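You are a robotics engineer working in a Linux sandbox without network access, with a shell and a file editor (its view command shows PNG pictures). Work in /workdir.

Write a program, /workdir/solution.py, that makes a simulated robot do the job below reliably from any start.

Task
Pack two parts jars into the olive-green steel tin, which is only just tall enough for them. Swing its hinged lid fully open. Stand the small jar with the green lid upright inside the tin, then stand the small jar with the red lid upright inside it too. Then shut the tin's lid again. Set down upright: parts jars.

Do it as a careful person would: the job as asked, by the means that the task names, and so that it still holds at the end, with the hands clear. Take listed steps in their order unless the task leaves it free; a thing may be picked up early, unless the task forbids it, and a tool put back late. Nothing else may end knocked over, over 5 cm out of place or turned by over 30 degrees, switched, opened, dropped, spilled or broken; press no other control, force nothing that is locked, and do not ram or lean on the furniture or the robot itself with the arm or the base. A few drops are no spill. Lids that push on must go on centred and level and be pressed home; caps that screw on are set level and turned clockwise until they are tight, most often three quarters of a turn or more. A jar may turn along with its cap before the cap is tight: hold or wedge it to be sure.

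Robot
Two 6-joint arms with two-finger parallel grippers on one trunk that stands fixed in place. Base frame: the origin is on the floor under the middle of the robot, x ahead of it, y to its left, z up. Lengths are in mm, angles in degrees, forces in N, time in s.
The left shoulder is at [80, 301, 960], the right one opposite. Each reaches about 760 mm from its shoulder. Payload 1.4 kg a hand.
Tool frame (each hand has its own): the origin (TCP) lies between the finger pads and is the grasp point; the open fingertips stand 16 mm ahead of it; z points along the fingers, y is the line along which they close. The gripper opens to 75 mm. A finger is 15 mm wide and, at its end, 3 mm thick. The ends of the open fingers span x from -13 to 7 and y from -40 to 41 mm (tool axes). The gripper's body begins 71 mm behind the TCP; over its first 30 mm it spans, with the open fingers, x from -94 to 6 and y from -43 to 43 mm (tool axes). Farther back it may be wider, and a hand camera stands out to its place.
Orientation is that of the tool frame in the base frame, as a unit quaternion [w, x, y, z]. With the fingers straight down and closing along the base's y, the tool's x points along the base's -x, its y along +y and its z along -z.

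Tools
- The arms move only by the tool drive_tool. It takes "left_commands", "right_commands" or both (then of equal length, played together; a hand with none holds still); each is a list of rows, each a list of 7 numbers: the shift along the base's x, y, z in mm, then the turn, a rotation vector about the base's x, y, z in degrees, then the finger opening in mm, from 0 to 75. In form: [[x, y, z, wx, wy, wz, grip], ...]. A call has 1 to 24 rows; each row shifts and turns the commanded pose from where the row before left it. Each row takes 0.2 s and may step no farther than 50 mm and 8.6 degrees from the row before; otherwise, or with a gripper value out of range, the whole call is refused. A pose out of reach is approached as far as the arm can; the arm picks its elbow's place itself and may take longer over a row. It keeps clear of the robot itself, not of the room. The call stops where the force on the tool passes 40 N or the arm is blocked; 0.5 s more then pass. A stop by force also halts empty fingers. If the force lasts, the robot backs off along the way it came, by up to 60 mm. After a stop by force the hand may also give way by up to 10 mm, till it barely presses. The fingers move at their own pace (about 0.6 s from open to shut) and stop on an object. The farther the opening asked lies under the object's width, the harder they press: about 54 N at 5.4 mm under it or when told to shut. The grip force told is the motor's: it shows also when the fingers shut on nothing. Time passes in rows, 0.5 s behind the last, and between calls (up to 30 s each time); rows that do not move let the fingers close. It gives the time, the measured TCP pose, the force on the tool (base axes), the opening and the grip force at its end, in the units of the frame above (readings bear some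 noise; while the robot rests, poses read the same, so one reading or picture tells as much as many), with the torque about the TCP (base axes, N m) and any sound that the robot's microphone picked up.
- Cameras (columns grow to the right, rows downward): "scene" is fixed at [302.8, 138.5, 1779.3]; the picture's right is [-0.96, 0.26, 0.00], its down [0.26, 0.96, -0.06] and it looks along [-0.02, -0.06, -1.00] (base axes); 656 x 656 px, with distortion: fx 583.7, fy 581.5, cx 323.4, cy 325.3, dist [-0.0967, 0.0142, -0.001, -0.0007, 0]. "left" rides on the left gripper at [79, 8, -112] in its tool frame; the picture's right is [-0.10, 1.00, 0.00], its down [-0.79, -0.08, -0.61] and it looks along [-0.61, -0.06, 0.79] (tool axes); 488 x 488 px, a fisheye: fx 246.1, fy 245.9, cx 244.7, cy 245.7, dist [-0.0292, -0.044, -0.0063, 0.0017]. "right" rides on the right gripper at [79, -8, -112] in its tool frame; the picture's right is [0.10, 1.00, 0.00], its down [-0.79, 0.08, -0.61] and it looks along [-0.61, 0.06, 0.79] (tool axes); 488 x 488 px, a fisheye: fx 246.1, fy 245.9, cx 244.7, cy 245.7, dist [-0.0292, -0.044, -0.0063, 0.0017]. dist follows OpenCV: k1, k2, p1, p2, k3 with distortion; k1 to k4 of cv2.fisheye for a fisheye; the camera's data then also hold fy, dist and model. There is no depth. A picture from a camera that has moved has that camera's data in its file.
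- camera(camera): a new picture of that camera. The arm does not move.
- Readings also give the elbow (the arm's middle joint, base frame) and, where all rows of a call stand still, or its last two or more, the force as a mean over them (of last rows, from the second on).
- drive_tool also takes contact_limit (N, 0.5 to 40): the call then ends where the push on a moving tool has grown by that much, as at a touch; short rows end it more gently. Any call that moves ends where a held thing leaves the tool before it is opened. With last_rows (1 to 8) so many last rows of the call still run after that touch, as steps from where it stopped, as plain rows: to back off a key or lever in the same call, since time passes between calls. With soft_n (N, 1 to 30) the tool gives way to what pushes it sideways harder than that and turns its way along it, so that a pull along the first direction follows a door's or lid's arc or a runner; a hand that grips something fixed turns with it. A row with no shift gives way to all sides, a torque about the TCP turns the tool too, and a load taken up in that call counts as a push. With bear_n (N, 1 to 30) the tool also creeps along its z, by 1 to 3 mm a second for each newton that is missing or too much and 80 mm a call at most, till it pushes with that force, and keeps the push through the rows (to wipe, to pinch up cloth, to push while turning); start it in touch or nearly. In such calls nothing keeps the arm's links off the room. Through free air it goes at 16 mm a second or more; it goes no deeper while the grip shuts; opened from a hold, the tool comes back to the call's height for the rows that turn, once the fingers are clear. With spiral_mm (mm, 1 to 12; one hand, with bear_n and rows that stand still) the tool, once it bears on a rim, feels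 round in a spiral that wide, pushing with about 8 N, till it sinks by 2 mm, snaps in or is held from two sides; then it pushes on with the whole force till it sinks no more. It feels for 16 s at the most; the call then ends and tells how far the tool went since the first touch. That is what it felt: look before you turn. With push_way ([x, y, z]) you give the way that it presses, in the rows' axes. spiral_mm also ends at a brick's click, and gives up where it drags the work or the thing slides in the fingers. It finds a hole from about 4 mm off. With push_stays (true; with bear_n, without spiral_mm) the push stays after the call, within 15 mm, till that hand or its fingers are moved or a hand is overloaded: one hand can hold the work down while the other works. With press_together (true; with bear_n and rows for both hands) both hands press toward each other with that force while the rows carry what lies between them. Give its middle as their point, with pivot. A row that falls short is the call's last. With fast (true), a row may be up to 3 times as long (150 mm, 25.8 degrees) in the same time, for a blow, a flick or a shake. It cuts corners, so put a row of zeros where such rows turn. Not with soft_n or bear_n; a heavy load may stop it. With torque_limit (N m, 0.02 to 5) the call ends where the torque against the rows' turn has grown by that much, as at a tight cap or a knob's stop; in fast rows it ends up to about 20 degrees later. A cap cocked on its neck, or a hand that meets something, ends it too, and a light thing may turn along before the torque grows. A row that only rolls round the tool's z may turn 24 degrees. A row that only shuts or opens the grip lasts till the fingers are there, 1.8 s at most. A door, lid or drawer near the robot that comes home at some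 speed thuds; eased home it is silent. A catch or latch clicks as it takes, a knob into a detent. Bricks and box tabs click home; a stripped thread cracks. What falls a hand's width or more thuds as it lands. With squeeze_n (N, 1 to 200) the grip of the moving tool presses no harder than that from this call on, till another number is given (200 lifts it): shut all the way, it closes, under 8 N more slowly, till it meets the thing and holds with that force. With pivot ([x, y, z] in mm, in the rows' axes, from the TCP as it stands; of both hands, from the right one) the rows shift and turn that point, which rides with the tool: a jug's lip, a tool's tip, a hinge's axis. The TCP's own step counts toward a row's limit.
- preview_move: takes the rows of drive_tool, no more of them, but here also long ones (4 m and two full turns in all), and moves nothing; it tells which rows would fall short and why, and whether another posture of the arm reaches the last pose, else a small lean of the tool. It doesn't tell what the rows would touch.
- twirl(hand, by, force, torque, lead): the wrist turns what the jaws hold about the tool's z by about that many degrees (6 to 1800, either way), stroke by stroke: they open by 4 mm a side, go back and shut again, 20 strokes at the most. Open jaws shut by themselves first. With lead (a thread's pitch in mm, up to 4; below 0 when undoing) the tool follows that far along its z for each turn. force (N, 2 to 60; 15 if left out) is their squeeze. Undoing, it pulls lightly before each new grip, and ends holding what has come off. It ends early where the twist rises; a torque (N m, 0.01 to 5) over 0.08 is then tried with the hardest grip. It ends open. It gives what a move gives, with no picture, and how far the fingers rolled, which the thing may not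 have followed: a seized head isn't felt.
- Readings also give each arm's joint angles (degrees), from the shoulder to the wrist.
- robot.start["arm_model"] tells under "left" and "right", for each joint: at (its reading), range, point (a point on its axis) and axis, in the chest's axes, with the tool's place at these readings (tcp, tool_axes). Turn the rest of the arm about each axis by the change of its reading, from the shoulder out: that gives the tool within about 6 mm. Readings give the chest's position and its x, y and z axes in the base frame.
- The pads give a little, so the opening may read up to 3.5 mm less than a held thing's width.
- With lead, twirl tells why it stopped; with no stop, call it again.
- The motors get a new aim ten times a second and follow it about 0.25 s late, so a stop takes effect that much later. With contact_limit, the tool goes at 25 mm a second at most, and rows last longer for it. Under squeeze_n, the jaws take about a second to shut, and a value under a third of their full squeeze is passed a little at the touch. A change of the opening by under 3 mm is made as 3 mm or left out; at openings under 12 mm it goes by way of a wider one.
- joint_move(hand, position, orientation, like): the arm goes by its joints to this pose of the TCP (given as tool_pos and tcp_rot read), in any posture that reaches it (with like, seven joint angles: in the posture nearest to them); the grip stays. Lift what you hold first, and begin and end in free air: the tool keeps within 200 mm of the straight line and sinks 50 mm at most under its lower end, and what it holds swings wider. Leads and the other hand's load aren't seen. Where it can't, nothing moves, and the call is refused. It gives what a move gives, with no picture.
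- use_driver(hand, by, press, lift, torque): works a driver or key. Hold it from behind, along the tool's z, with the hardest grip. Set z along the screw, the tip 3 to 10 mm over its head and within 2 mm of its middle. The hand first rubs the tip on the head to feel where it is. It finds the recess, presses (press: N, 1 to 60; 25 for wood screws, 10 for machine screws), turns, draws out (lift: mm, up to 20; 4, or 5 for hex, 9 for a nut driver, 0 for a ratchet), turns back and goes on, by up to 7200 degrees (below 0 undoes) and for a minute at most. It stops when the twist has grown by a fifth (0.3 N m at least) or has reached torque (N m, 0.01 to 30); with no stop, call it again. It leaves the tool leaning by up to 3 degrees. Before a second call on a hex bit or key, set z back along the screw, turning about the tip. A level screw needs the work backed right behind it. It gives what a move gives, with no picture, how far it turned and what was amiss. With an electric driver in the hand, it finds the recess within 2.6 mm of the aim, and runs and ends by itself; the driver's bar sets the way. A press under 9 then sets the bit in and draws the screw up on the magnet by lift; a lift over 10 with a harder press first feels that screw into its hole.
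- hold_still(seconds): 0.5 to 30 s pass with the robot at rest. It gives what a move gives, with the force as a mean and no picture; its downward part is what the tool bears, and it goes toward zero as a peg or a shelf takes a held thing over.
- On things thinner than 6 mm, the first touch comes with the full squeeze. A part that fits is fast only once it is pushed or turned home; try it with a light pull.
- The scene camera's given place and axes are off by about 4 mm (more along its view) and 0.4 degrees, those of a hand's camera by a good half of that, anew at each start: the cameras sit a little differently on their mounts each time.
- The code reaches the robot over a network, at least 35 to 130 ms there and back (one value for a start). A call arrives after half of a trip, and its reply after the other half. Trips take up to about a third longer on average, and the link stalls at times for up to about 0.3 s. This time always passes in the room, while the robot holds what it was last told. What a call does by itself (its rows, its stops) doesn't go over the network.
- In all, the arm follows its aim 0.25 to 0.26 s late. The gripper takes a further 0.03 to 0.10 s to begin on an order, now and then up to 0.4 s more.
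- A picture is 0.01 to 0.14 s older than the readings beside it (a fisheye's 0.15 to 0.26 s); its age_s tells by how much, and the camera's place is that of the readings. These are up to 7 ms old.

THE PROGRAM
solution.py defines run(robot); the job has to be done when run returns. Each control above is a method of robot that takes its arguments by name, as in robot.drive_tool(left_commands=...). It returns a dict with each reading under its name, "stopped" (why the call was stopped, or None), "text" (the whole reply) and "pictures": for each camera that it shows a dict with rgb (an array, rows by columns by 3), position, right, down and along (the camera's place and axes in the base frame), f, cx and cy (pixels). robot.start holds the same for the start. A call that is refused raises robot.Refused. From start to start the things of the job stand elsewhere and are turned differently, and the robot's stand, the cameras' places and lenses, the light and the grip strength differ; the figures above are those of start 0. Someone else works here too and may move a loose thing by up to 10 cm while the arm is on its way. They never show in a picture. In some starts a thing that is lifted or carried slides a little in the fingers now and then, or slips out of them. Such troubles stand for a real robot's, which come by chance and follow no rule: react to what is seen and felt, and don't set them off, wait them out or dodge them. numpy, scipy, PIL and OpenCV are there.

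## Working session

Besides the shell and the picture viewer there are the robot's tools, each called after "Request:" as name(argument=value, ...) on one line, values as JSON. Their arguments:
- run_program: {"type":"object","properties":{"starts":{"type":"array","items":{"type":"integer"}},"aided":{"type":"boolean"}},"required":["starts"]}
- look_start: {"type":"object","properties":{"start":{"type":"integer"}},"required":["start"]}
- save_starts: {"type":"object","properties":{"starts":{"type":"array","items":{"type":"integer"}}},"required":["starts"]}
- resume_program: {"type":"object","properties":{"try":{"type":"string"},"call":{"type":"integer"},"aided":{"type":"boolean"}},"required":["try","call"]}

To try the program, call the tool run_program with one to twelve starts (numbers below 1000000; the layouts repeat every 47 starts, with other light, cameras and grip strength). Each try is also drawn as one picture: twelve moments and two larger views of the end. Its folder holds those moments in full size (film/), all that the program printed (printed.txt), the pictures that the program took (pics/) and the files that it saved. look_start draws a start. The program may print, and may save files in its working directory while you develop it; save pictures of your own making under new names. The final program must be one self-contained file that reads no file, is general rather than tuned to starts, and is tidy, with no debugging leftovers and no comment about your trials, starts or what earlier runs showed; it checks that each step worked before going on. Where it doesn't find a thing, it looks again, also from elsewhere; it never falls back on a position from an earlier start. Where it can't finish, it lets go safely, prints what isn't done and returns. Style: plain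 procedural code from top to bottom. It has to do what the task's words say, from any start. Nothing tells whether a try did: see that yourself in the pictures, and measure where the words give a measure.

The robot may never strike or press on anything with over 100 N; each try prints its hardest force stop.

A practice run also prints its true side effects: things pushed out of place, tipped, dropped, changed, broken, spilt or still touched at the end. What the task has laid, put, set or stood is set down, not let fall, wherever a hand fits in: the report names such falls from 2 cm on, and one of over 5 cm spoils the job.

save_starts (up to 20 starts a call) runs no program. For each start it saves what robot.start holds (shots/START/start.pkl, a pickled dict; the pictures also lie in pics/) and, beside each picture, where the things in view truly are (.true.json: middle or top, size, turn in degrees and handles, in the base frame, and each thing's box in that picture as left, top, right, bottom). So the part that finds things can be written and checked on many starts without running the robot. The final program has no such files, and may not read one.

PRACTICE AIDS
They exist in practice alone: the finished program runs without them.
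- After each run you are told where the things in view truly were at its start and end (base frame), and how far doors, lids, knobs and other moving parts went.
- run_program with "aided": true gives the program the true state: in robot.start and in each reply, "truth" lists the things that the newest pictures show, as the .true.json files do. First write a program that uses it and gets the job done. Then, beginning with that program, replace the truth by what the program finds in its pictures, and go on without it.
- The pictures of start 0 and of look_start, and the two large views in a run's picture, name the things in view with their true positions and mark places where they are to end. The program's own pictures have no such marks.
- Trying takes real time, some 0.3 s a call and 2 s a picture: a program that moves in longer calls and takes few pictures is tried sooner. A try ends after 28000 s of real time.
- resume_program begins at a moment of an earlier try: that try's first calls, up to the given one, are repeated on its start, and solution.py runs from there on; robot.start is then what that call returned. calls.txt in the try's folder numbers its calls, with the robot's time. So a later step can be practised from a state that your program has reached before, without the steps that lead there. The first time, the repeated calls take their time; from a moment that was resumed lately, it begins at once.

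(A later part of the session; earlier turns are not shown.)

Request:
run_program(starts=[165489,25548,879445,262469,888997,170329,725465,295464])

```text
start 165489: the program ran to its end; ended at 1032 s after 537 calls; force stops 0; side effects: none; picture: runs/021_start165489/film.png
truly, at the start (base frame, mm): battery tin lid middle [580.0, -44.0, 814.0], turned to -0.0 degrees (shut 0.0, open 100.0); M5 parts jar middle [610.0, -190.0, 777.0], turned -90.0 degrees; M3 parts jar middle [610.0, 150.0, 777.0], turned -90.0 degrees; green jar lid middle [610.0, -190.0, 802.0], turned -90.0 degrees; steel battery tin middle [574.0, -43.0, 781.0], turned 77.0 degrees; red jar lid middle [610.0, 150.0, 802.0], turned -90.0 degrees; blue jar lid middle [630.0, -300.0, 802.0], turned -90.0 degrees; M2 parts jar middle [630.0, -300.0, 777.0], turned -90.0 degrees
truly, at the end (base frame, mm): battery tin lid middle [472.0, -45.0, 876.0], turned to 96.7 degrees (shut 0.0, open 100.0); M5 parts jar middle [558.0, -167.0, 777.0], turned -105.0 degrees; steel battery tin top [537.0, -44.0, 752.0], turned 92.0 degrees; M3 parts jar middle [610.0, 150.0, 777.0], turned -90.0 degrees; blue jar lid middle [630.0, -300.0, 802.0], turned -90.0 degrees
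truly, parts that move: battery tin lid turns from 0 (shut) to 100 (open) degrees: -0 at the start, -0 to 96.7 on the way, 96.7 at the end; radio pitch stick turns from -25 (shut) to 25 (open) degrees: -0 at the start, -0 to -0 on the way, -0 at the end; radio roll gimbal turns from -25 (shut) to 25 (open) degrees: 0 at the start, 0 to 0 on the way, 0 at the end; radio power button slides from 0 (shut) to 2 (open) mm: -0 at the start, -0 to -0 on the way, -0 at the end; radio throttle stick turns from -25 (shut) to 25 (open) degrees: -25 at the start, -25 to -25 on the way, -25 at the end; radio yaw gimbal turns from -25 (shut) to 25 (open) degrees: 0 at the start, 0 to 0 on the way, 0 at the end; radio beeper switch turns from -20 (shut) to 20 (open) degrees: -20 at the start, -20 to -20 on the way, -20 at the end
Not done, as too many steps have failed: the green jar does not stand in the tin, the red jar does not stand in the tin, the lid is not shut.

start 25548: the program ran to its end; ended at 318 s after 181 calls; force stops 0; side effects: none; picture: runs/021_start25548/film.png
truly, at the start (base frame, mm): battery tin lid middle [604.0, -146.0, 814.0], turned to -0.0 degrees (shut 0.0, open 100.0); M5 parts jar middle [656.0, -288.0, 777.0], turned -45.0 degrees; M3 parts jar middle [416.0, -48.0, 777.0], turned -45.0 degrees; red jar lid middle [416.0, -48.0, 802.0], turned -45.0 degrees; radio throttle stick middle [536.0, 191.0, 811.0], turned to -25.0 degrees (shut -25.0, open 25.0); parts dish middle [448.0, 238.0, 762.0], turned -45.0 degrees; circuit board middle [385.0, 286.0, 756.0], turned -53.0 degrees; radio yaw gimbal middle [544.0, 199.0, 788.0], turned to 0.0 degrees (shut -25.0, open 25.0); radio power button middle [574.0, 164.0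, 792.0], slid to -0.0 (shut 0.0, open 2.0); steel battery tin middle [603.0, -152.0, 781.0], turned 169.0 degrees; circuit board middle [332.0, 339.0, 756.0], turned -39.0 degrees; radio pitch stick middle [610.0, 134.0, 814.0], turned to -0.0 degrees (shut -25.0, open 25.0); radio controller middle [579.0, 169.0, 774.0], turned -45.0 degrees; radio arm switch middle [559.0, 231.0, 803.0], turned to -20.0 degrees (shut -20.0, open 20.0); green jar lid middle [656.0, -288.0, 802.0], turned -45.0 degrees; radio roll gimbal middle [610.0, 134.0, 788.0], turned to 0.0 degrees (shut -25.0, open 25.0)
truly, at the end (base frame, mm): battery tin lid middle [603.0, -143.0, 814.0], turned to -0.0 degrees (shut 0.0, open 100.0); M3 parts jar middle [562.0, -136.0, 779.0], turned 13.0 degrees; soldering iron middle [348.0, 518.0, 790.0], turned 45.0 degrees; iron stand middle [339.0, 509.0, 775.0], turned -45.0 degrees; soldering iron cord middle [178.0, 541.0, 756.0]; circuit board middle [332.0, 339.0, 756.0], turned -39.0 degrees; solder wire tube middle [420.0, 431.0, 757.0], turned 25.0 degrees; circuit board middle [385.0, 286.0, 756.0], turned -53.0 degrees; nail brush middle [484.0, 392.0, 767.0], turned 35.0 degrees; brass wool middle [477.0, 527.0, 769.0], slid to -0.0 (shut 0.0, open 7.0); soldering station middle [339.0, 693.0, 785.0], turned -45.0 degrees; brass wool tip cleaner middle [477.0, 527.0, 761.0], turned -45.0 degrees; parts dish middle [448.0, 238.0, 762.0], turned -45.0 degrees; insulating tape middle [537.0, 325.0, 759.0], turned -45.0 degrees; radio arm switch middle [559.0, 231.0, 803.0], turned to -20.0 degrees (shut -20.0, open 20.0); radio throttle stick middle [536.0, 191.0, 811.0], turned to -25.0 degrees (shut -25.0, open 25.0)
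truly, parts that move: battery tin lid turns from 0 (shut) to 100 (open) degrees: -0 at the start, -0 to 98.6 on the way, -0 at the end; radio throttle stick turns from -25 (shut) to 25 (open) degrees: -25 at the start, -25 to -25 on the way, -25 at the end; radio yaw gimbal turns from -25 (shut) to 25 (open) degrees: 0 at the start, 0 to 0 on the way, 0 at the end; radio power button slides from 0 (shut) to 2 (open) mm: -0 at the start, -0 to -0 on the way, -0 at the end; radio pitch stick turns from -25 (shut) to 25 (open) degrees: -0 at the start, -0 to -0 on the way, -0 at the end; radio arm switch turns from -20 (shut) to 20 (open) degrees: -20 at the start, -20 to -20 on the way, -20 at the end; radio roll gimbal turns from -25 (shut) to 25 (open) degrees: 0 at the start, 0 to 0 on the way, 0 at the end; brass wool slides from 0 (shut) to 7 (open) mm: -0 at the start, -0 to -0 on the way, -0 at the end
Done: both jars stand in the tin and its lid is shut.

start 879445: the program ran to its end; ended at 202 s after 116 calls; force stops 0; side effects: none; picture: runs/021_start879445/film.png
truly, at the start (base frame, mm): battery tin lid middle [516.0, -31.0, 814.0], turned to -0.0 degrees (shut 0.0, open 100.0); M5 parts jar middle [692.0, -100.0, 777.0], turned -45.0 degrees; M3 parts jar middle [451.0, 140.0, 777.0], turned -45.0 degrees; red jar lid middle [451.0, 140.0, 802.0], turned -45.0 degrees; circuit board middle [421.0, 322.0, 756.0], turned -53.0 degrees; parts dish middle [483.0, 274.0, 762.0], turned -45.0 degrees; radio throttle stick middle [571.0, 227.0, 811.0], turned to -25.0 degrees (shut -25.0, open 25.0); circuit board middle [368.0, 375.0, 756.0], turned -39.0 degrees; steel battery tin middle [515.0, -37.0, 781.0], turned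 177.0 degrees; radio yaw gimbal middle [580.0, 235.0, 788.0], turned to 0.0 degrees (shut -25.0, open 25.0); radio power button middle [609.0, 200.0, 792.0], slid to -0.0 (shut 0.0, open 2.0); radio controller middle [614.0, 204.0, 774.0], turned -45.0 degrees; radio pitch stick middle [645.0, 170.0, 814.0], turned to -0.0 degrees (shut -25.0, open 25.0); radio roll gimbal middle [645.0, 170.0, 788.0], turned to 0.0 degrees (shut -25.0, open 25.0); solder wire tube middle [455.0, 466.0, 757.0], turned 25.0 degrees; insulating tape middle [573.0, 361.0, 759.0], turned -45.0 degrees
truly, at the end (base frame, mm): battery tin lid middle [516.0, -33.0, 814.0], turned to -0.0 degrees (shut 0.0, open 100.0); steel battery tin top [515.0, -39.0, 752.0], turned 176.0 degrees; M3 parts jar middle [559.0, -31.0, 779.0], turned -79.0 degrees; soldering iron middle [384.0, 553.0, 790.0], turned 45.0 degrees; circuit board middle [368.0, 375.0, 756.0], turned -39.0 degrees; soldering iron cord middle [213.0, 576.0, 756.0]; iron stand middle [375.0, 545.0, 775.0], turned -45.0 degrees; solder wire tube middle [455.0, 466.0, 757.0], turned 25.0 degrees; soldering station switch middle [376.0, 684.0, 833.0], turned to -20.0 degrees (shut -20.0, open 20.0); circuit board middle [421.0, 322.0, 756.0], turned -53.0 degrees; soldering temperature dial middle [342.0, 727.0, 828.0], turned to -125.0 degrees (shut -125.0, open 125.0); nail brush middle [520.0, 428.0, 767.0], turned 35.0 degrees; brass wool middle [512.0, 562.0, 769.0], slid to -0.0 (shut 0.0, open 7.0); parts dish middle [483.0, 274.0, 762.0], turned -45.0 degrees; brass wool tip cleaner middle [512.0, 562.0, 761.0], turned -45.0 degrees; soldering station middle [374.0, 728.0, 785.0], turned -45.0 degrees
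truly, parts that move: battery tin lid turns from 0 (shut) to 100 (open) degrees: -0 at the start, -0 to 100 on the way, -0 at the end; radio throttle stick turns from -25 (shut) to 25 (open) degrees: -25 at the start, -25 to -25 on the way, -25 at the end; radio yaw gimbal turns from -25 (shut) to 25 (open) degrees: 0 at the start, 0 to 0 on the way, 0 at the end; radio power button slides from 0 (shut) to 2 (open) mm: -0 at the start, -0 to -0 on the way, -0 at the end; radio pitch stick turns from -25 (shut) to 25 (open) degrees: -0 at the start, -0 to -0 on the way, -0 at the end; radio roll gimbal turns from -25 (shut) to 25 (open) degrees: 0 at the start, 0 to 0 on the way, 0 at the end; soldering station switch turns from -20 (shut) to 20 (open) degrees: -20 at the start, -20 to -20 on the way, -20 at the end; soldering temperature dial turns from -125 (shut) to 125 (open) degrees: -125 at the start, -125 to -125 on the way, -125 at the end
Done: both jars stand in the tin and its lid is shut.

start 262469: the program ran to its end; ended at 249 s after 144 calls; force stops 0; side effects: none; picture: runs/021_start262469/film.png
truly, at the start (base frame, mm): battery tin lid middle [440.0, 11.0, 814.0], turned to -0.0 degrees (shut 0.0, open 100.0); M5 parts jar middle [536.0, -97.0, 777.0], turned -45.0 degrees; M3 parts jar middle [296.0, 143.0, 777.0], turned -45.0 degrees; red jar lid middle [296.0, 143.0, 802.0], turned -45.0 degrees; steel battery tin middle [441.0, 5.0, 781.0], turned -171.0 degrees; radio throttle stick middle [536.0, 262.0, 811.0], turned to -25.0 degrees (shut -25.0, open 25.0); parts dish middle [447.0, 309.0, 762.0], turned -45.0 degrees; circuit board middle [385.0, 357.0, 756.0], turned -53.0 degrees; green jar lid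 middle [536.0, -97.0, 802.0], turned -45.0 degrees; radio yaw gimbal middle [544.0, 270.0, 788.0], turned to 0.0 degrees (shut -25.0, open 25.0); radio power button middle [574.0, 235.0, 792.0], slid to -0.0 (shut 0.0, open 2.0); radio arm switch middle [559.0, 302.0, 803.0], turned to -20.0 degrees (shut -20.0, open 20.0); circuit board middle [332.0, 410.0, 756.0], turned -39.0 degrees; radio pitch stick middle [609.0, 205.0, 814.0], turned to -0.0 degrees (shut -25.0, open 25.0); radio controller middle [579.0, 240.0, 774.0], turned -45.0 degrees; radio roll gimbal middle [609.0, 205.0, 788.0], turned to 0.0 degrees (shut -25.0, open 25.0)
truly, at the end (base frame, mm): battery tin lid middle [426.0, 20.0, 814.0], turned to -0.0 degrees (shut 0.0, open 100.0); M5 parts jar middle [463.0, 30.0, 779.0], turned -122.0 degrees; steel battery tin top [427.0, 14.0, 752.0], turned -172.0 degrees; M3 parts jar middle [406.0, 19.0, 779.0], turned 93.0 degrees; circuit board middle [332.0, 410.0, 756.0], turned -39.0 degrees; circuit board middle [385.0, 357.0, 756.0], turned -53.0 degrees; solder wire tube middle [419.0, 501.0, 757.0], turned 25.0 degrees; nail brush middle [484.0, 463.0, 767.0], turned 35.0 degrees; parts dish middle [447.0, 309.0, 762.0], turned -45.0 degrees; brass wool middle [477.0, 598.0, 769.0], slid to -0.0 (shut 0.0, open 7.0); brass wool tip cleaner middle [477.0, 598.0, 761.0], turned -45.0 degrees; insulating tape middle [537.0, 396.0, 759.0], turned -45.0 degrees; radio throttle stick middle [536.0, 262.0, 811.0], turned to -25.0 degrees (shut -25.0, open 25.0); radio arm switch middle [559.0, 302.0, 803.0], turned to -20.0 degrees (shut -20.0, open 20.0); radio yaw gimbal middle [544.0, 270.0, 788.0], turned to 0.0 degrees (shut -25.0, open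 25.0); radio power button middle [574.0, 235.0, 792.0], slid to -0.0 (shut 0.0, open 2.0)
truly, parts that move: battery tin lid turns from 0 (shut) to 100 (open) degrees: -0 at the start, -0 to 99.2 on the way, -0 at the end; radio throttle stick turns from -25 (shut) to 25 (open) degrees: -25 at the start, -25 to -25 on the way, -25 at the end; radio yaw gimbal turns from -25 (shut) to 25 (open) degrees: 0 at the start, 0 to 0 on the way, 0 at the end; radio power button slides from 0 (shut) to 2 (open) mm: -0 at the start, -0 to -0 on the way, -0 at the end; radio arm switch turns from -20 (shut) to 20 (open) degrees: -20 at the start, -20 to -20 on the way, -20 at the end; radio pitch stick turns from -25 (shut) to 25 (open) degrees: -0 at the start, -0 to -0 on the way, -0 at the end; radio roll gimbal turns from -25 (shut) to 25 (open) degrees: 0 at the start, 0 to 0 on the way, 0 at the end; soldering station switch turns from -20 (shut) to 20 (open) degrees: -20 at the start, -20 to -20 on the way, -20 at the end
Done: both jars stand in the tin and its lid is shut.

start 888997: the program ran to its end; ended at 203 s after 118 calls; force stops 0; side effects: none; picture: runs/021_start888997/film.png
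truly, at the start (base frame, mm): battery tin lid middle [577.0, -35.0, 814.0], turned to -0.0 degrees (shut 0.0, open 100.0); M5 parts jar middle [647.0, -208.0, 777.0], turned -45.0 degrees; M3 parts jar middle [407.0, 32.0, 777.0], turned -45.0 degrees; red jar lid middle [407.0, 32.0, 802.0], turned -45.0 degrees; circuit board middle [421.0, 322.0, 756.0], turned -53.0 degrees; parts dish middle [483.0, 274.0, 762.0], turned -45.0 degrees; circuit board middle [368.0, 375.0, 756.0], turned -39.0 degrees; steel battery tin middle [572.0, -32.0, 781.0], turned 58.0 degrees; radio throttle stick middle [571.0, 227.0, 811.0], turned to -25.0 degrees (shut -25.0, open 25.0); green jar lid middle [647.0, -208.0, 802.0], turned -45.0 degrees; radio yaw gimbal middle [580.0, 235.0, 788.0], turned to 0.0 degrees (shut -25.0, open 25.0); radio power button middle [609.0, 200.0, 792.0], slid to -0.0 (shut 0.0, open 2.0); radio arm switch middle [594.0, 266.0, 803.0], turned to -20.0 degrees (shut -20.0, open 20.0); radio controller middle [614.0, 204.0, 774.0], turned -45.0 degrees; radio pitch stick middle [645.0, 170.0, 814.0], turned to -0.0 degrees (shut -25.0, open 25.0)
truly, at the end (base frame, mm): battery tin lid middle [574.0, -29.0, 814.0], turned to -0.0 degrees (shut 0.0, open 100.0); M3 parts jar middle [589.0, -1.0, 779.0], turned 52.0 degrees; soldering iron middle [384.0, 553.0, 790.0], turned 45.0 degrees; circuit board middle [368.0, 375.0, 756.0], turned -39.0 degrees; soldering iron cord middle [213.0, 576.0, 756.0]; iron stand middle [375.0, 545.0, 775.0], turned -45.0 degrees; solder wire tube middle [455.0, 466.0, 757.0], turned 25.0 degrees; soldering station switch middle [376.0, 684.0, 833.0], turned to -20.0 degrees (shut -20.0, open 20.0);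 circuit board middle [421.0, 322.0, 756.0], turned -53.0 degrees; soldering temperature dial middle [342.0, 727.0, 828.0], turned to -125.0 degrees (shut -125.0, open 125.0); nail brush middle [520.0, 428.0, 767.0], turned 35.0 degrees; brass wool middle [512.0, 562.0, 769.0], slid to -0.0 (shut 0.0, open 7.0); parts dish middle [483.0, 274.0, 762.0], turned -45.0 degrees; brass wool tip cleaner middle [512.0, 562.0, 761.0], turned -45.0 degrees; soldering station middle [374.0, 728.0, 785.0], turned -45.0 degrees; insulating tape middle [573.0, 361.0, 759.0], turned -45.0 degrees
truly, parts that move: battery tin lid turns from 0 (shut) to 100 (open) degrees: -0 at the start, -0 to 99.3 on the way, -0 at the end; radio throttle stick turns from -25 (shut) to 25 (open) degrees: -25 at the start, -25 to -25 on the way, -25 at the end; radio yaw gimbal turns from -25 (shut) to 25 (open) degrees: 0 at the start, 0 to 0 on the way, 0 at the end; radio power button slides from 0 (shut) to 2 (open) mm: -0 at the start, -0 to -0 on the way, -0 at the end; radio arm switch turns from -20 (shut) to 20 (open) degrees: -20 at the start, -20 to -20 on the way, -20 at the end; radio pitch stick turns from -25 (shut) to 25 (open) degrees: -0 at the start, -0 to -0 on the way, -0 at the end; soldering station switch turns from -20 (shut) to 20 (open) degrees: -20 at the start, -20 to -20 on the way, -20 at the end; soldering temperature dial turns from -125 (shut) to 125 (open) degrees: -125 at the start, -125 to -125 on the way, -125 at the end
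Done: both jars stand in the tin and its lid is shut.

start 170329: the program ran to its end; ended at 809 s after 382 calls; force stops 0; side effects: none; picture: runs/021_start170329/film.png
truly, at the start (base frame, mm): battery tin lid middle [546.0, 69.0, 814.0], turned to -0.0 degrees (shut 0.0, open 100.0); M5 parts jar middle [636.0, -85.0, 777.0], turned -45.0 degrees; M3 parts jar middle [396.0, 156.0, 777.0], turned -45.0 degrees; red jar lid middle [396.0, 156.0, 802.0], turned -45.0 degrees; circuit board middle [421.0, 392.0, 756.0], turned -53.0 degrees; parts dish middle [483.0, 344.0, 762.0], turned -45.0 degrees; circuit board middle [368.0, 445.0, 756.0], turned -39.0 degrees; radio throttle stick middle [571.0, 297.0, 811.0], turned to -25.0 degrees (shut -25.0, open 25.0); steel battery tin middle [550.0, 72.0, 781.0], turned -53.0 degrees; radio yaw gimbal middle [580.0, 305.0, 788.0], turned to 0.0 degrees (shut -25.0, open 25.0); radio power button middle [610.0, 270.0, 792.0], slid to -0.0 (shut 0.0, open 2.0); radio arm switch middle [594.0, 337.0, 803.0], turned to -20.0 degrees (shut -20.0, open 20.0); radio controller middle [614.0, 275.0, 774.0], turned -45.0 degrees; radio pitch stick middle [645.0, 240.0, 814.0], turned to -0.0 degrees (shut -25.0, open 25.0); green jar lid middle [636.0, -85.0, 802.0], turned -45.0 degrees; radio roll gimbal middle [645.0, 240.0, 788.0], turned to 0.0 degrees (shut -25.0, open 25.0)
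truly, at the end (base frame, mm): battery tin lid middle [548.0, 76.0, 814.0], turned to -0.0 degrees (shut 0.0, open 100.0); steel battery tin top [553.0, 79.0, 752.0], turned -51.0 degrees; circuit board middle [368.0, 445.0, 756.0], turned -39.0 degrees; soldering iron middle [384.0, 624.0, 790.0], turned 45.0 degrees; circuit board middle [421.0, 392.0, 756.0], turned -53.0 degrees; solder wire tube middle [455.0, 537.0, 757.0], turned 25.0 degrees; iron stand middle [375.0, 615.0, 775.0], turned -45.0 degrees; soldering iron cord middle [214.0, 647.0, 756.0]; parts dish middle [483.0, 344.0, 762.0], turned -45.0 degrees; nail brush middle [520.0, 499.0, 767.0], turned 35.0 degrees; radio throttle stick middle [571.0, 297.0, 811.0], turned to -25.0 degrees (shut -25.0, open 25.0); insulating tape middle [573.0, 431.0, 759.0], turned -45.0 degrees; radio arm switch middle [594.0, 337.0, 803.0], turned to -20.0 degrees (shut -20.0, open 20.0); radio yaw gimbal middle [580.0, 305.0, 788.0], turned to 0.0 degrees (shut -25.0, open 25.0)
truly, parts that move: battery tin lid turns from 0 (shut) to 100 (open) degrees: -0 at the start, -0 to 100 on the way, -0 at the end; radio throttle stick turns from -25 (shut) to 25 (open) degrees: -25 at the start, -25 to -25 on the way, -25 at the end; radio yaw gimbal turns from -25 (shut) to 25 (open) degrees: 0 at the start, 0 to 0 on the way, 0 at the end; radio power button slides from 0 (shut) to 2 (open) mm: -0 at the start, -0 to -0 on the way, -0 at the end; radio arm switch turns from -20 (shut) to 20 (open) degrees: -20 at the start, -20 to -20 on the way, -20 at the end; radio pitch stick turns from -25 (shut) to 25 (open) degrees: -0 at the start, -0 to -0 on the way, -0 at the end; radio roll gimbal turns from -25 (shut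) to 25 (open) degrees: 0 at the start, 0 to 0 on the way, 0 at the end; soldering station switch turns from -20 (shut) to 20 (open) degrees: -20 at the start, -20 to -20 on the way, -20 at the end
Done: both jars stand in the tin and its lid is shut.

start 725465: the program ran to its end; ended at 204 s after 116 calls; force stops 0; side effects: none; picture: runs/021_start725465/film.png
truly, at the start (base frame, mm): battery tin lid middle [487.0, 22.0, 814.0], turned to -0.0 degrees (shut 0.0, open 100.0); M5 parts jar middle [592.0, -129.0, 777.0], turned -45.0 degrees; M3 parts jar middle [351.0, 111.0, 777.0], turned -45.0 degrees; red jar lid middle [351.0, 111.0, 802.0], turned -45.0 degrees; steel battery tin middle [491.0, 27.0, 781.0], turned -35.0 degrees; green jar lid middle [592.0, -129.0, 802.0], turned -45.0 degrees; parts dish middle [483.0, 344.0, 762.0], turned -45.0 degrees; radio throttle stick middle [571.0, 297.0, 811.0], turned to -25.0 degrees (shut -25.0, open 25.0); circuit board middle [421.0, 392.0, 756.0], turned -53.0 degrees; radio yaw gimbal middle [580.0, 305.0, 788.0], turned to 0.0 degrees (shut -25.0, open 25.0); circuit board middle [368.0, 445.0, 756.0], turned -39.0 degrees
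truly, at the end (base frame, mm): battery tin lid middle [490.0, 27.0, 814.0], turned to -0.0 degrees (shut 0.0, open 100.0); steel battery tin top [493.0, 32.0, 752.0], turned -34.0 degrees; circuit board middle [368.0, 445.0, 756.0], turned -39.0 degrees; soldering iron middle [384.0, 624.0, 790.0], turned 45.0 degrees; circuit board middle [421.0, 392.0, 756.0], turned -53.0 degrees; solder wire tube middle [455.0, 537.0, 757.0], turned 25.0 degrees; iron stand middle [375.0, 615.0, 775.0], turned -45.0 degrees; soldering iron cord middle [214.0, 647.0, 756.0]; parts dish middle [483.0, 344.0, 762.0], turned -45.0 degrees; nail brush middle [520.0, 499.0, 767.0], turned 35.0 degrees; radio throttle stick middle [571.0, 297.0, 811.0], turned to -25.0 degrees (shut -25.0, open 25.0); insulating tape middle [573.0, 431.0, 759.0], turned -45.0 degrees; brass wool middle [513.0, 633.0, 769.0], slid to -0.0 (shut 0.0, open 7.0); radio yaw gimbal middle [580.0, 305.0, 788.0], turned to 0.0 degrees (shut -25.0, open 25.0); brass wool tip cleaner middle [513.0, 633.0, 761.0], turned -45.0 degrees
truly, parts that move: battery tin lid turns from 0 (shut) to 100 (open) degrees: -0 at the start, -0 to 97.9 on the way, -0 at the end; radio throttle stick turns from -25 (shut) to 25 (open) degrees: -25 at the start, -25 to -25 on the way, -25 at the end; radio yaw gimbal turns from -25 (shut) to 25 (open) degrees: 0 at the start, 0 to 0 on the way, 0 at the end; brass wool slides from 0 (shut) to 7 (open) mm: -0 at the start, -0 to -0 on the way, -0 at the end; radio pitch stick turns from -25 (shut) to 25 (open) degrees: -0 at the start, -0 to -0 on the way, -0 at the end; radio roll gimbal turns from -25 (shut) to 25 (open) degrees: 0 at the start, 0 to 0 on the way, 0 at the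 end; radio power button slides from 0 (shut) to 2 (open) mm: -0 at the start, -0 to -0 on the way, -0 at the end; radio beeper switch turns from -20 (shut) to 20 (open) degrees: -20 at the start, -20 to -20 on the way, -20 at the end
Done: both jars stand in the tin and its lid is shut.

start 295464: the program ran to its end; ended at 213 s after 120 calls; force stops 0; side effects: none; picture: runs/021_start295464/film.png
truly, at the start (base frame, mm): battery tin lid middle [535.0, 10.0, 814.0], turned to -0.0 degrees (shut 0.0, open 100.0); M5 parts jar middle [597.0, -158.0, 777.0], turned -45.0 degrees; M3 parts jar middle [356.0, 82.0, 777.0], turned -45.0 degrees; red jar lid middle [356.0, 82.0, 802.0], turned -45.0 degrees; circuit board middle [474.0, 269.0, 756.0], turned -39.0 degrees; circuit board middle [527.0, 216.0, 756.0], turned -53.0 degrees; steel battery tin middle [537.0, 4.0, 781.0], turned -159.0 degrees; green jar lid middle [597.0, -158.0, 802.0], turned -45.0 degrees; parts dish middle [589.0, 168.0, 762.0], turned -45.0 degrees; soldering iron middle [490.0, 447.0, 790.0], turned 45.0 degrees; solder wire tube middle [561.0, 360.0, 757.0], turned 25.0 degrees; soldering iron cord middle [319.0, 470.0, 756.0]; iron stand middle [481.0, 439.0, 775.0], turned -45.0 degrees; radio throttle stick middle [677.0, 121.0, 811.0], turned to -25.0 degrees (shut -25.0, open 25.0); nail brush middle [626.0, 322.0, 767.0], turned 35.0 degrees; radio yaw gimbal middle [686.0, 129.0, 788.0], turned to 0.0 degrees (shut -25.0, open 25.0)
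truly, at the end (base frame, mm): battery tin lid middle [540.0, 6.0, 814.0], turned to -0.0 degrees (shut 0.0, open 100.0); M5 parts jar middle [508.0, -12.0, 779.0], turned -102.0 degrees; steel battery tin top [542.0, 0.0, 752.0], turned -161.0 degrees; M3 parts jar middle [563.0, 23.0, 779.0], turned 38.0 degrees; soldering iron cord middle [319.0, 470.0, 756.0]; soldering iron middle [490.0, 447.0, 790.0], turned 45.0 degrees; iron stand middle [481.0, 439.0, 775.0], turned -45.0 degrees; soldering station middle [481.0, 622.0, 785.0], turned -45.0 degrees; circuit board middle [474.0, 269.0, 756.0], turned -39.0 degrees; solder wire tube middle [561.0, 360.0, 757.0], turned 25.0 degrees; circuit board middle [527.0, 216.0, 756.0], turned -53.0 degrees; brass wool middle [619.0, 456.0, 769.0], slid to -0.0 (shut 0.0, open 7.0); brass wool tip cleaner middle [619.0, 456.0, 761.0], turned -45.0 degrees
truly, parts that move: battery tin lid turns from 0 (shut) to 100 (open) degrees: -0 at the start, -0 to 99.3 on the way, -0 at the end; radio throttle stick turns from -25 (shut) to 25 (open) degrees: -25 at the start, -25 to -25 on the way, -25 at the end; radio yaw gimbal turns from -25 (shut) to 25 (open) degrees: 0 at the start, 0 to 0 on the way, 0 at the end; soldering temperature dial turns from -125 (shut) to 125 (open) degrees: -125 at the start, -125 to -125 on the way, -125 at the end; brass wool slides from 0 (shut) to 7 (open) mm: -0 at the start, -0 to -0 on the way, -0 at the end; radio power button slides from 0 (shut) to 2 (open) mm: -0 at the start, -0 to -0 on the way, -0 at the end; radio pitch stick turns from -25 (shut) to 25 (open) degrees: -0 at the start, -0 to -0 on the way, -0 at the end; radio roll gimbal turns from -25 (shut) to 25 (open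) degrees: 0 at the start, 0 to 0 on the way, 0 at the end
Done: both jars stand in the tin and its lid is shut.
```

```bash
cd /workdir; ls runs | tail -20; wc -l src/*.py
```

```text
012_start35
012_start36
012_start37
012_start38
013_start32
014_start32
015_start32
016_start32
017_start27
018_start27
019_start27
020_start27
021_start165489
021_start170329
021_start25548
021_start262469
021_start295464
021_start725465
021_start879445
021_start888997
  155 src/a_geometry.py
  342 src/b_vision.py
  349 src/c_planning.py
  203 src/d_motion.py
  346 src/e_job.py
 1395 total
```

```bash
cd /workdir; cat src/e_job.py
```

```text
# ---------------------------------------------------------------- looking the bench over

PARK_SWINGS = (35.0, 65.0, 10.0, -15.0, 90.0)
SEARCH_POSTURES = ((-25.0, 25.0), (-55.0, 10.0), (-10.0, 5.0), (10.0, 30.0))


def folded(hand, outward, tilt=10.0):
    """Joint angles with the arm drawn in, swung outward by this much, and the fingers tilted forward."""
    return np.array([outward if hand == "left" else -outward, -5.0, 100.0, 85.0 - tilt, 0.0, 0.0])


def parks_for(rig, hand):
    """Parking postures, sorted by how much of the bench they hide from the scene camera."""
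    eye = np.array(rig["robot"].start["pictures"]["scene"]["position"], float)
    ways = unit(np.array([(x, y, BENCH + 50) for x in range(200, 751, 50) for y in range(-400, 341, 50)]) - eye)
    hidden = []
    for order, swing in enumerate(PARK_SWINGS):
        centres, radii = body_balls(hand, tool_pose(hand, folded(hand, swing)), JAR_OPENING)
        misses = np.linalg.norm(np.cross(ways[:, None], centres - eye), axis=-1) - radii
        hidden.append((misses.min(1) < 10).sum() + order)
    return [folded(hand, PARK_SWINGS[index]) for index in np.argsort(hidden)]


def park(rig, world, hand, joints):
    """Take up a posture; where no clear way is found, rise first."""
    if np.abs(joints_of(rig, hand) - joints).max() < 6 or travel(rig, world, hand, joints):
        return True
    return move(rig, hand, [shifted(pose_of(rig, hand), 50 * UP)]) and travel(rig, world, hand, joints)


def swing_arms_aside(rig, world):
    for hand in HANDS:
        if joints_of(rig, hand)[0] * np.sign(ARM_BASE[hand][1]) < PARK_SWINGS[0] - 8:
            park(rig, world, hand, folded(hand, PARK_SWINGS[0]))


def views_of_bench(rig, world):
    """Views from ever more places: from the scene camera past the parked arms, then from the hands."""
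    for choice in (0, 1):
        for hand in HANDS:
            park(rig, world, hand, parks_for(rig, hand)[choice])
        yield look(rig, "scene")
    for swing, tilt in SEARCH_POSTURES:
        for hand in HANDS:
            swing_arms_aside(rig, world)
            if not is_holding(rig, hand) and park(rig, world, hand, folded(hand, swing, tilt)):
                yield look(rig, hand)


def note_bare(world, place):
    if all(np.linalg.norm(place - known) > 40 for known in world["bare"]):
        world["bare"].append(place)


def survey(rig, world):
    """Find tin and jars anew. Returns what could not be found."""
    tin, jars = None, {}
    for view in views_of_bench(rig, world):
        held = [rig["load"][hand][0] for hand in HANDS if is_holding(rig, hand)]
        likely = (0.0, LID_OPEN) if world["angle"] < 50 else (LID_OPEN, 0.0)
        tin = tin or find_tin(view, likely, world["tin"] if world["bare"] else None) or find_tin(view, (20.0, 50.0, 80.0))
        for colour in ("green", "red", "blue"):
            jar = None if colour in jars or colour in held else find_jar(view, colour)
            if jar is not None:
                jars[colour] = jar
        missing = [f"the {colour} jar" for colour in loose_jars(world) if colour not in jars and colour not in held]
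        missing += [] if tin else ["the tin"]
        if not missing:
            break
    if tin:
        remembered = with_tin(world, tin[0])["jars"]
        world["tin"] = tin[0]
        world["angle"] = (world["angle"] + tin[1]) / 2 if abs(tin[1] - world["angle"]) < 6 else tin[1]
        world["jars"] = {**{colour: remembered[colour] for colour in world["packed"]}, **jars}
        world["packed"] = [colour for colour in world["packed"] if is_inside(world, world["jars"][colour])]
        for thing in [tin[0]] + [jar for colour, jar in jars.items() if colour != "blue" and not is_inside(world, jar)]:
            note_bare(world, thing[:2, 3])
    LOG('survey', missing, tin and (tin[0][:2, 3], yaw_of(tin[0]), tin[1]), {c: j[:3, 3] for c, j in world["jars"].items()})
    swing_arms_aside(rig, world)
    return missing


def sight_tin(rig, world, hand, view, learn=False, angle_slack=2.0):
    """Bring the world into line with the tin as this hand's camera shows it. False if it is not there.

    A first sight (learn) also shows the errors of the arm. One that is far off may as well mean that
    the tin has been moved, so it is believed only after the scene camera has looked again.
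    """
    angles = [world["angle"] + d for d in (0, -8, -16, 8) if abs(d) <= angle_slack]
    found = locate_tin(view, world["tin"], angles, angle_slack)
    if found is None:
        return False
    tin, angle = found
    if learn:
        far_off = np.linalg.norm((tin - world["tin"])[:3, 3]) > 26 or turn_between(tin, world["tin"]) > 9
        world["in doubt"] = far_off and not world["in doubt"]
        if world["in doubt"]:
            return False
        tin = calibrate(rig, hand, tin, world["tin"]) @ tin
        for colour, jar in world["jars"].items():
            world["jars"][colour] = jar if is_inside(world, jar) else shifted(jar, (tin - world["tin"])[:3, 3])
    world.update(with_tin(world, tin), angle=angle)
    return True


# ---------------------------------------------------------------- the lid

def back_away(rig, hand, distance):
    pose = pose_of(rig, hand)
    return move(rig, hand, [backed_off(pose, d) for d in np.linspace(0, distance, 5)[1:]])


def bar_place(tin, angle):
    return apply(lid_frame(tin, angle), [BAR])[0]


def pinch_handle(rig, world, hand, way, step, end_angle):
    """Find the handle with the hand's camera and pinch its bar. Returns the way as planned anew, or None."""
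    rig["opening"][hand] = BAR_OPENING + 16
    if not travel(rig, world, hand, nearest_joints(hand, backed_off(way[0], 60))):
        return None
    for distance in (60, 28):
        if distance < 60:
            rig["opening"][hand] = BAR_OPENING
            settle(rig, hand, backed_off(way[0], distance))
        expected = bar_place(world["tin"], world["angle"])
        if not sight_tin(rig, world, hand, look(rig, hand), learn=distance == 60, angle_slack=4.0 if world["angle"] > 3 else 1.0):
            back_away(rig, hand, 65 - distance)
            return None
        better = plan_lead(world, world["tin"] @ step, end_angle, (hand,), way[0], least_room=2.5)[2] if distance == 60 else None
        way = shifted(way, bar_place(world["tin"], world["angle"]) - expected) if better is None else better

    arrived = settle(rig, hand, backed_off(way[0], 14), 2.5) and settle(rig, hand, way[0])
    held = arrived and 3.0 < set_fingers(rig, hand, 0.0, 12 if abs(end_angle - world["angle"]) > 3 else 20) < 9.0
    LOG('pinch', held, width_of(rig, hand), (pose_of(rig, hand) - way[0])[:3, 3])
    if not held:
        set_fingers(rig, hand, BAR_OPENING)
        back_away(rig, hand, 55)
    return way if held else None


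def lead_handle(rig, world, end_tin, end_angle):
    """Pinch the handle's bar, lead it till tin and lid stand as asked, and let go. False if it was not touched."""
    _, hand, way = plan_lead(world, end_tin, end_angle)
    if hand is None:
        _, hand, way = plan_lead(world, end_tin, end_angle, least_room=2.5)
    step = np.linalg.inv(world["tin"]) @ end_tin
    if hand is None:
        return False
    first, way = way[0], pinch_handle(rig, world, hand, way, step, end_angle)
    if way is None:
        FAILED_POSES[hand].append(first)
        return False

    led = move(rig, hand, way[:-2], 9.0)
    ending = way[-2:]
    if led and end_angle == LID_OPEN:
        # Led past its stop, the lid would tip the light tin and spring back; so the rest of the way is measured.
        world["angle"] += (end_angle - world["angle"]) * (len(way) - 3) / (len(way) - 1)
        if sight_tin(rig, world, hand, look(rig, hand), angle_slack=8.0):
            rest = bar_place(world["tin"], LID_OPEN + 1.0) - bar_place(world["tin"], world["angle"])
            ending = [make_pose(pose_of(rig, hand)[:3, 3] + rest, way[-1][:3, :3])]
    led = led and move(rig, hand, ending, 2.5)
    if led and end_angle == 0.0:
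        settle(rig, hand, ending[-1], 3.0)
    LOG('led', led, width_of(rig, hand), (pose_of(rig, hand) - ending[-1])[:3, 3])
    world.update(with_tin(world, world["tin"] @ step), angle=end_angle)
    set_fingers(rig, hand, BAR_OPENING)
    back_away(rig, hand, 55)
    view = look(rig, hand)
    if not sight_tin(rig, world, hand, view, angle_slack=3.0 if end_angle < 3 else 8.0):
        world["angle"] = LID_OPEN / 2
    return True


# ---------------------------------------------------------------- the jars

def take_jar(rig, world, colour, hand, grip):
    """Grip a jar and lift it a little."""
    rig["opening"][hand] = JAR_OPENING
    if not travel(rig, world, hand, nearest_joints(hand, backed_off(grip, 65))):
        return False
    for distance in (65, 32):
        if distance < 65:
            settle(rig, hand, backed_off(grip, distance))
        jar = locate_jar(look(rig, hand), colour, world["jars"][colour], 30 if distance == 65 else 12)
        if jar is None:
            back_away(rig, hand, 70 - distance)
            return False
        change = (jar - world["jars"][colour])[:3, 3]
        world["jars"][colour] = shifted(world["jars"][colour], change)
        grip = shifted(grip, change)

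    arrived = settle(rig, hand, backed_off(grip, 15), 2.5) and settle(rig, hand, grip)
    if arrived:
        # The fingers close slowly and lightly at first, so as not to jolt the parts in the jar.
        for opening, squeeze in ((58.0, 200), (0.0, 4), (0.0, 18)):
            set_fingers(rig, hand, opening, squeeze)
    held = arrived and 38.0 < width_of(rig, hand) < 50.0
    LOG('grip', held, width_of(rig, hand), rig["reading"][hand + "_gripper_force"], (pose_of(rig, hand) - grip)[:3, 3])
    if not held:
        set_fingers(rig, hand, JAR_OPENING)
        back_away(rig, hand, 65)
        return False
    rig["load"][hand] = (colour, np.linalg.inv(pose_of(rig, hand)) @ world["jars"].pop(colour))
    move(rig, hand, [shifted(pose_of(rig, hand), height * UP) for height in (LIFT / 2, LIFT)])
    return is_holding(rig, hand)


def sight_load(rig, hand):
    """See how the jar sits in the fingers. Returns the view, in which the jar is masked."""
    view, tool = look(rig, hand), pose_of(rig, hand)
    colour, carried = rig["load"][hand]
    jar = locate_jar(view["bare"], colour, tool @ carried, 6, (8, 3, 8, 3, 8, 3), tool[:3, :3])
    if jar is not None:
        rig["load"][hand] = (colour, np.linalg.inv(tool) @ jar)
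    return masked(view, *jar_balls(tool @ rig["load"][hand][1]))


def set_jar_down(rig, world, hand, release, height):
    """Lower the carried jar from this height till it stands, let go, and rise. False if something is in its way."""
    colour, carried = rig["load"][hand]
    lowered = all(settle(rig, hand, shifted(release, h * UP), 2.5) and is_holding(rig, hand) for h in (height, height / 2, 14.0))
    if lowered:
        move(rig, hand, [shifted(release, -5.0 * UP)], 5.0)
        lowered = (pose_of(rig, hand) - release)[2, 3] < 8.0 and is_holding(rig, hand)
    LOG('lowered', lowered, width_of(rig, hand), (pose_of(rig, hand) - release)[:3, 3], rig["reading"][hand + "_force"])
    here = pose_of(rig, hand)
    if lowered:
        drive(rig, hand, [joints_of(rig, hand)])
        set_fingers(rig, hand, RELEASE_OPENING)
        world["jars"][colour] = here @ carried
    move(rig, hand, [shifted(here, h * UP) for h in np.linspace(0, release[2, 3] + height - here[2, 3], 6)[1:]])
    return lowered


def stand_in_tin(rig, world, hand, release):
    """Stand the carried jar in the tin, at or near this pose of the tool, and see that it stands there."""
    colour, carried = rig["load"][hand]
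    sides = (-1, 1) if world["packed"] else (np.sign(into(world["tin"], (release @ carried)[:3, 3])[0]),)
    for attempt in range(4):
        if not travel(rig, world, hand, nearest_joints(hand, shifted(release, OVER_RIM * UP))) or not is_holding(rig, hand):
            return False
        if not sight_tin(rig, world, hand, sight_load(rig, hand), learn=attempt == 0, angle_slack=4.0):
            return False
        release = plan_release(world, hand, rig["load"][hand][1], *slots_in(world, colour, sides), release)
        if release is None:
            return False
        above = shifted(release, OVER_RIM * UP)
        in_place = np.linalg.norm((above - pose_of(rig, hand))[:2, 3]) < 14 and turn_between(above, pose_of(rig, hand)) < 11
        if in_place and set_jar_down(rig, world, hand, release, OVER_RIM):
            jar = locate_jar(look(rig, hand), colour, world["jars"][colour], 12, (10, 10, 8, 4, 4, 0), outline=cap_outline)
            if jar is not None and abs(into(world["tin"], jar[:3, 3])[2] - 2 - JAR_HEIGHT) < 8 and is_inside(world, jar):
                world["jars"][colour] = jar
                world["packed"].append(colour)
            return colour in world["packed"]
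    return False


def stand_on_bench(rig, world, hand, release=None):
    """Stand the carried jar on a bare spot, at or near this pose of the tool."""
    sight_load(rig, hand)
    colour, carried = rig["load"][hand]
    release = plan_release(world, hand, carried, *spots_on_bench(world, colour), release)
    if release is None or not travel(rig, world, hand, nearest_joints(hand, shifted(release, 45 * UP))):
        return False
    return is_holding(rig, hand) and set_jar_down(rig, world, hand, release, 45.0)


def pack_next_jar(rig, world):
    """Take the next jar into the tin, or to a spot from which that can be done. False if there is no way."""
    colour = loose_jars(world)[0]
    transfer, stand = plan_packing(world)[1] or plan_packing(world, 2.5)[1], stand_in_tin
    if transfer is None:
        transfer, stand = plan_relay(world, colour), stand_on_bench
    if transfer is None:
        return False
    _, hand, grip, _, release = transfer
    LOG('NOTE', 'transfer', colour, hand, transfer[0], stand.__name__[6:], np.degrees(np.arcsin(-release[2, 0])))
    if not take_jar(rig, world, colour, hand, grip):
        FAILED_POSES[hand].append(grip)
    elif not stand(rig, world, hand, release):
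        FAILED_POSES[hand].append(release)
    return True


def deal_with_load(rig, world, hand, patient):
    """A jar is still in the hand: try the tin again where it now stands, or else put the jar down."""
    colour, carried = rig["load"][hand]
    release = None
    if patient and world["angle"] > 85 and colour == loose_jars(world)[0]:
        release = plan_release(world, hand, carried, *slots_in(world, colour))
    if release is None:
        stand_on_bench(rig, world, hand)
    else:
        stand_in_tin(rig, world, hand, release)


# ---------------------------------------------------------------- the job

def give_up(rig, world, reason):
    """Put down what is still held, draw the arms back, and say what is left to do."""
    for hand in HANDS * 3:
        if is_holding(rig, hand):
            stand_on_bench(rig, world, hand)
    swing_arms_aside(rig, world)
    left = [f"the {colour} jar does not stand in the tin" for colour in loose_jars(world)]
    left += ["the lid is not shut"] if world["angle"] > 3.0 else []
    print(f"Not done, as {reason}: " + ", ".join(left or ["the tin is not back in its place"]) + ".")


def run(robot):
    rig = make_rig(robot)
    world = {"tin": make_pose([0, 0, -1000.0]), "angle": 0.0, "jars": {}, "packed": [], "bare": [], "in doubt": False}
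    home = last_tin = None
    touched = False
    swings = carries = 0
    for _ in range(24):
        missing = survey(rig, world)
        loaded = [hand for hand in HANDS if is_holding(rig, hand)]
        if missing and not loaded:
            return give_up(rig, world, " and ".join(missing) + " could not be found")
        home = world["tin"] if home is None else home if touched else world["tin"] @ np.linalg.inv(last_tin) @ home
        last_tin, touched = world["tin"], False
        carries = carries + 1 if loaded else 0
        if loaded:
            deal_with_load(rig, world, loaded[0], carries < 3 and not missing)
        elif loose_jars(world) and world["angle"] < LID_OPEN - 3.5 - 3 * max(swings - 1, 0):
            place = plan_tin_place(world) if world["angle"] < 5 else world["tin"]
            touched = lead_handle(rig, world, place, LID_OPEN if place is world["tin"] else 0.0)
            swings = swings + touched if world["angle"] > 80 else 0
        elif loose_jars(world):
            if not pack_next_jar(rig, world):
                if plan_tin_place({**world, "angle": 0.0}) is world["tin"]:
                    return give_up(rig, world, f"no hand can take the {loose_jars(world)[0]} jar into the tin")
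                touched = lead_handle(rig, world, world["tin"], -1.0)
        elif world["angle"] > 3.0:
            touched = lead_handle(rig, world, world["tin"], -1.0)
        elif np.linalg.norm((world["tin"] - home)[:2, 3]) > 22 or turn_between(world["tin"], home) > 12:
            touched = lead_handle(rig, world, home, 0.0)
        else:
            print("Done: both jars stand in the tin and its lid is shut.")
            return
    give_up(rig, world, "too many steps have failed")
```

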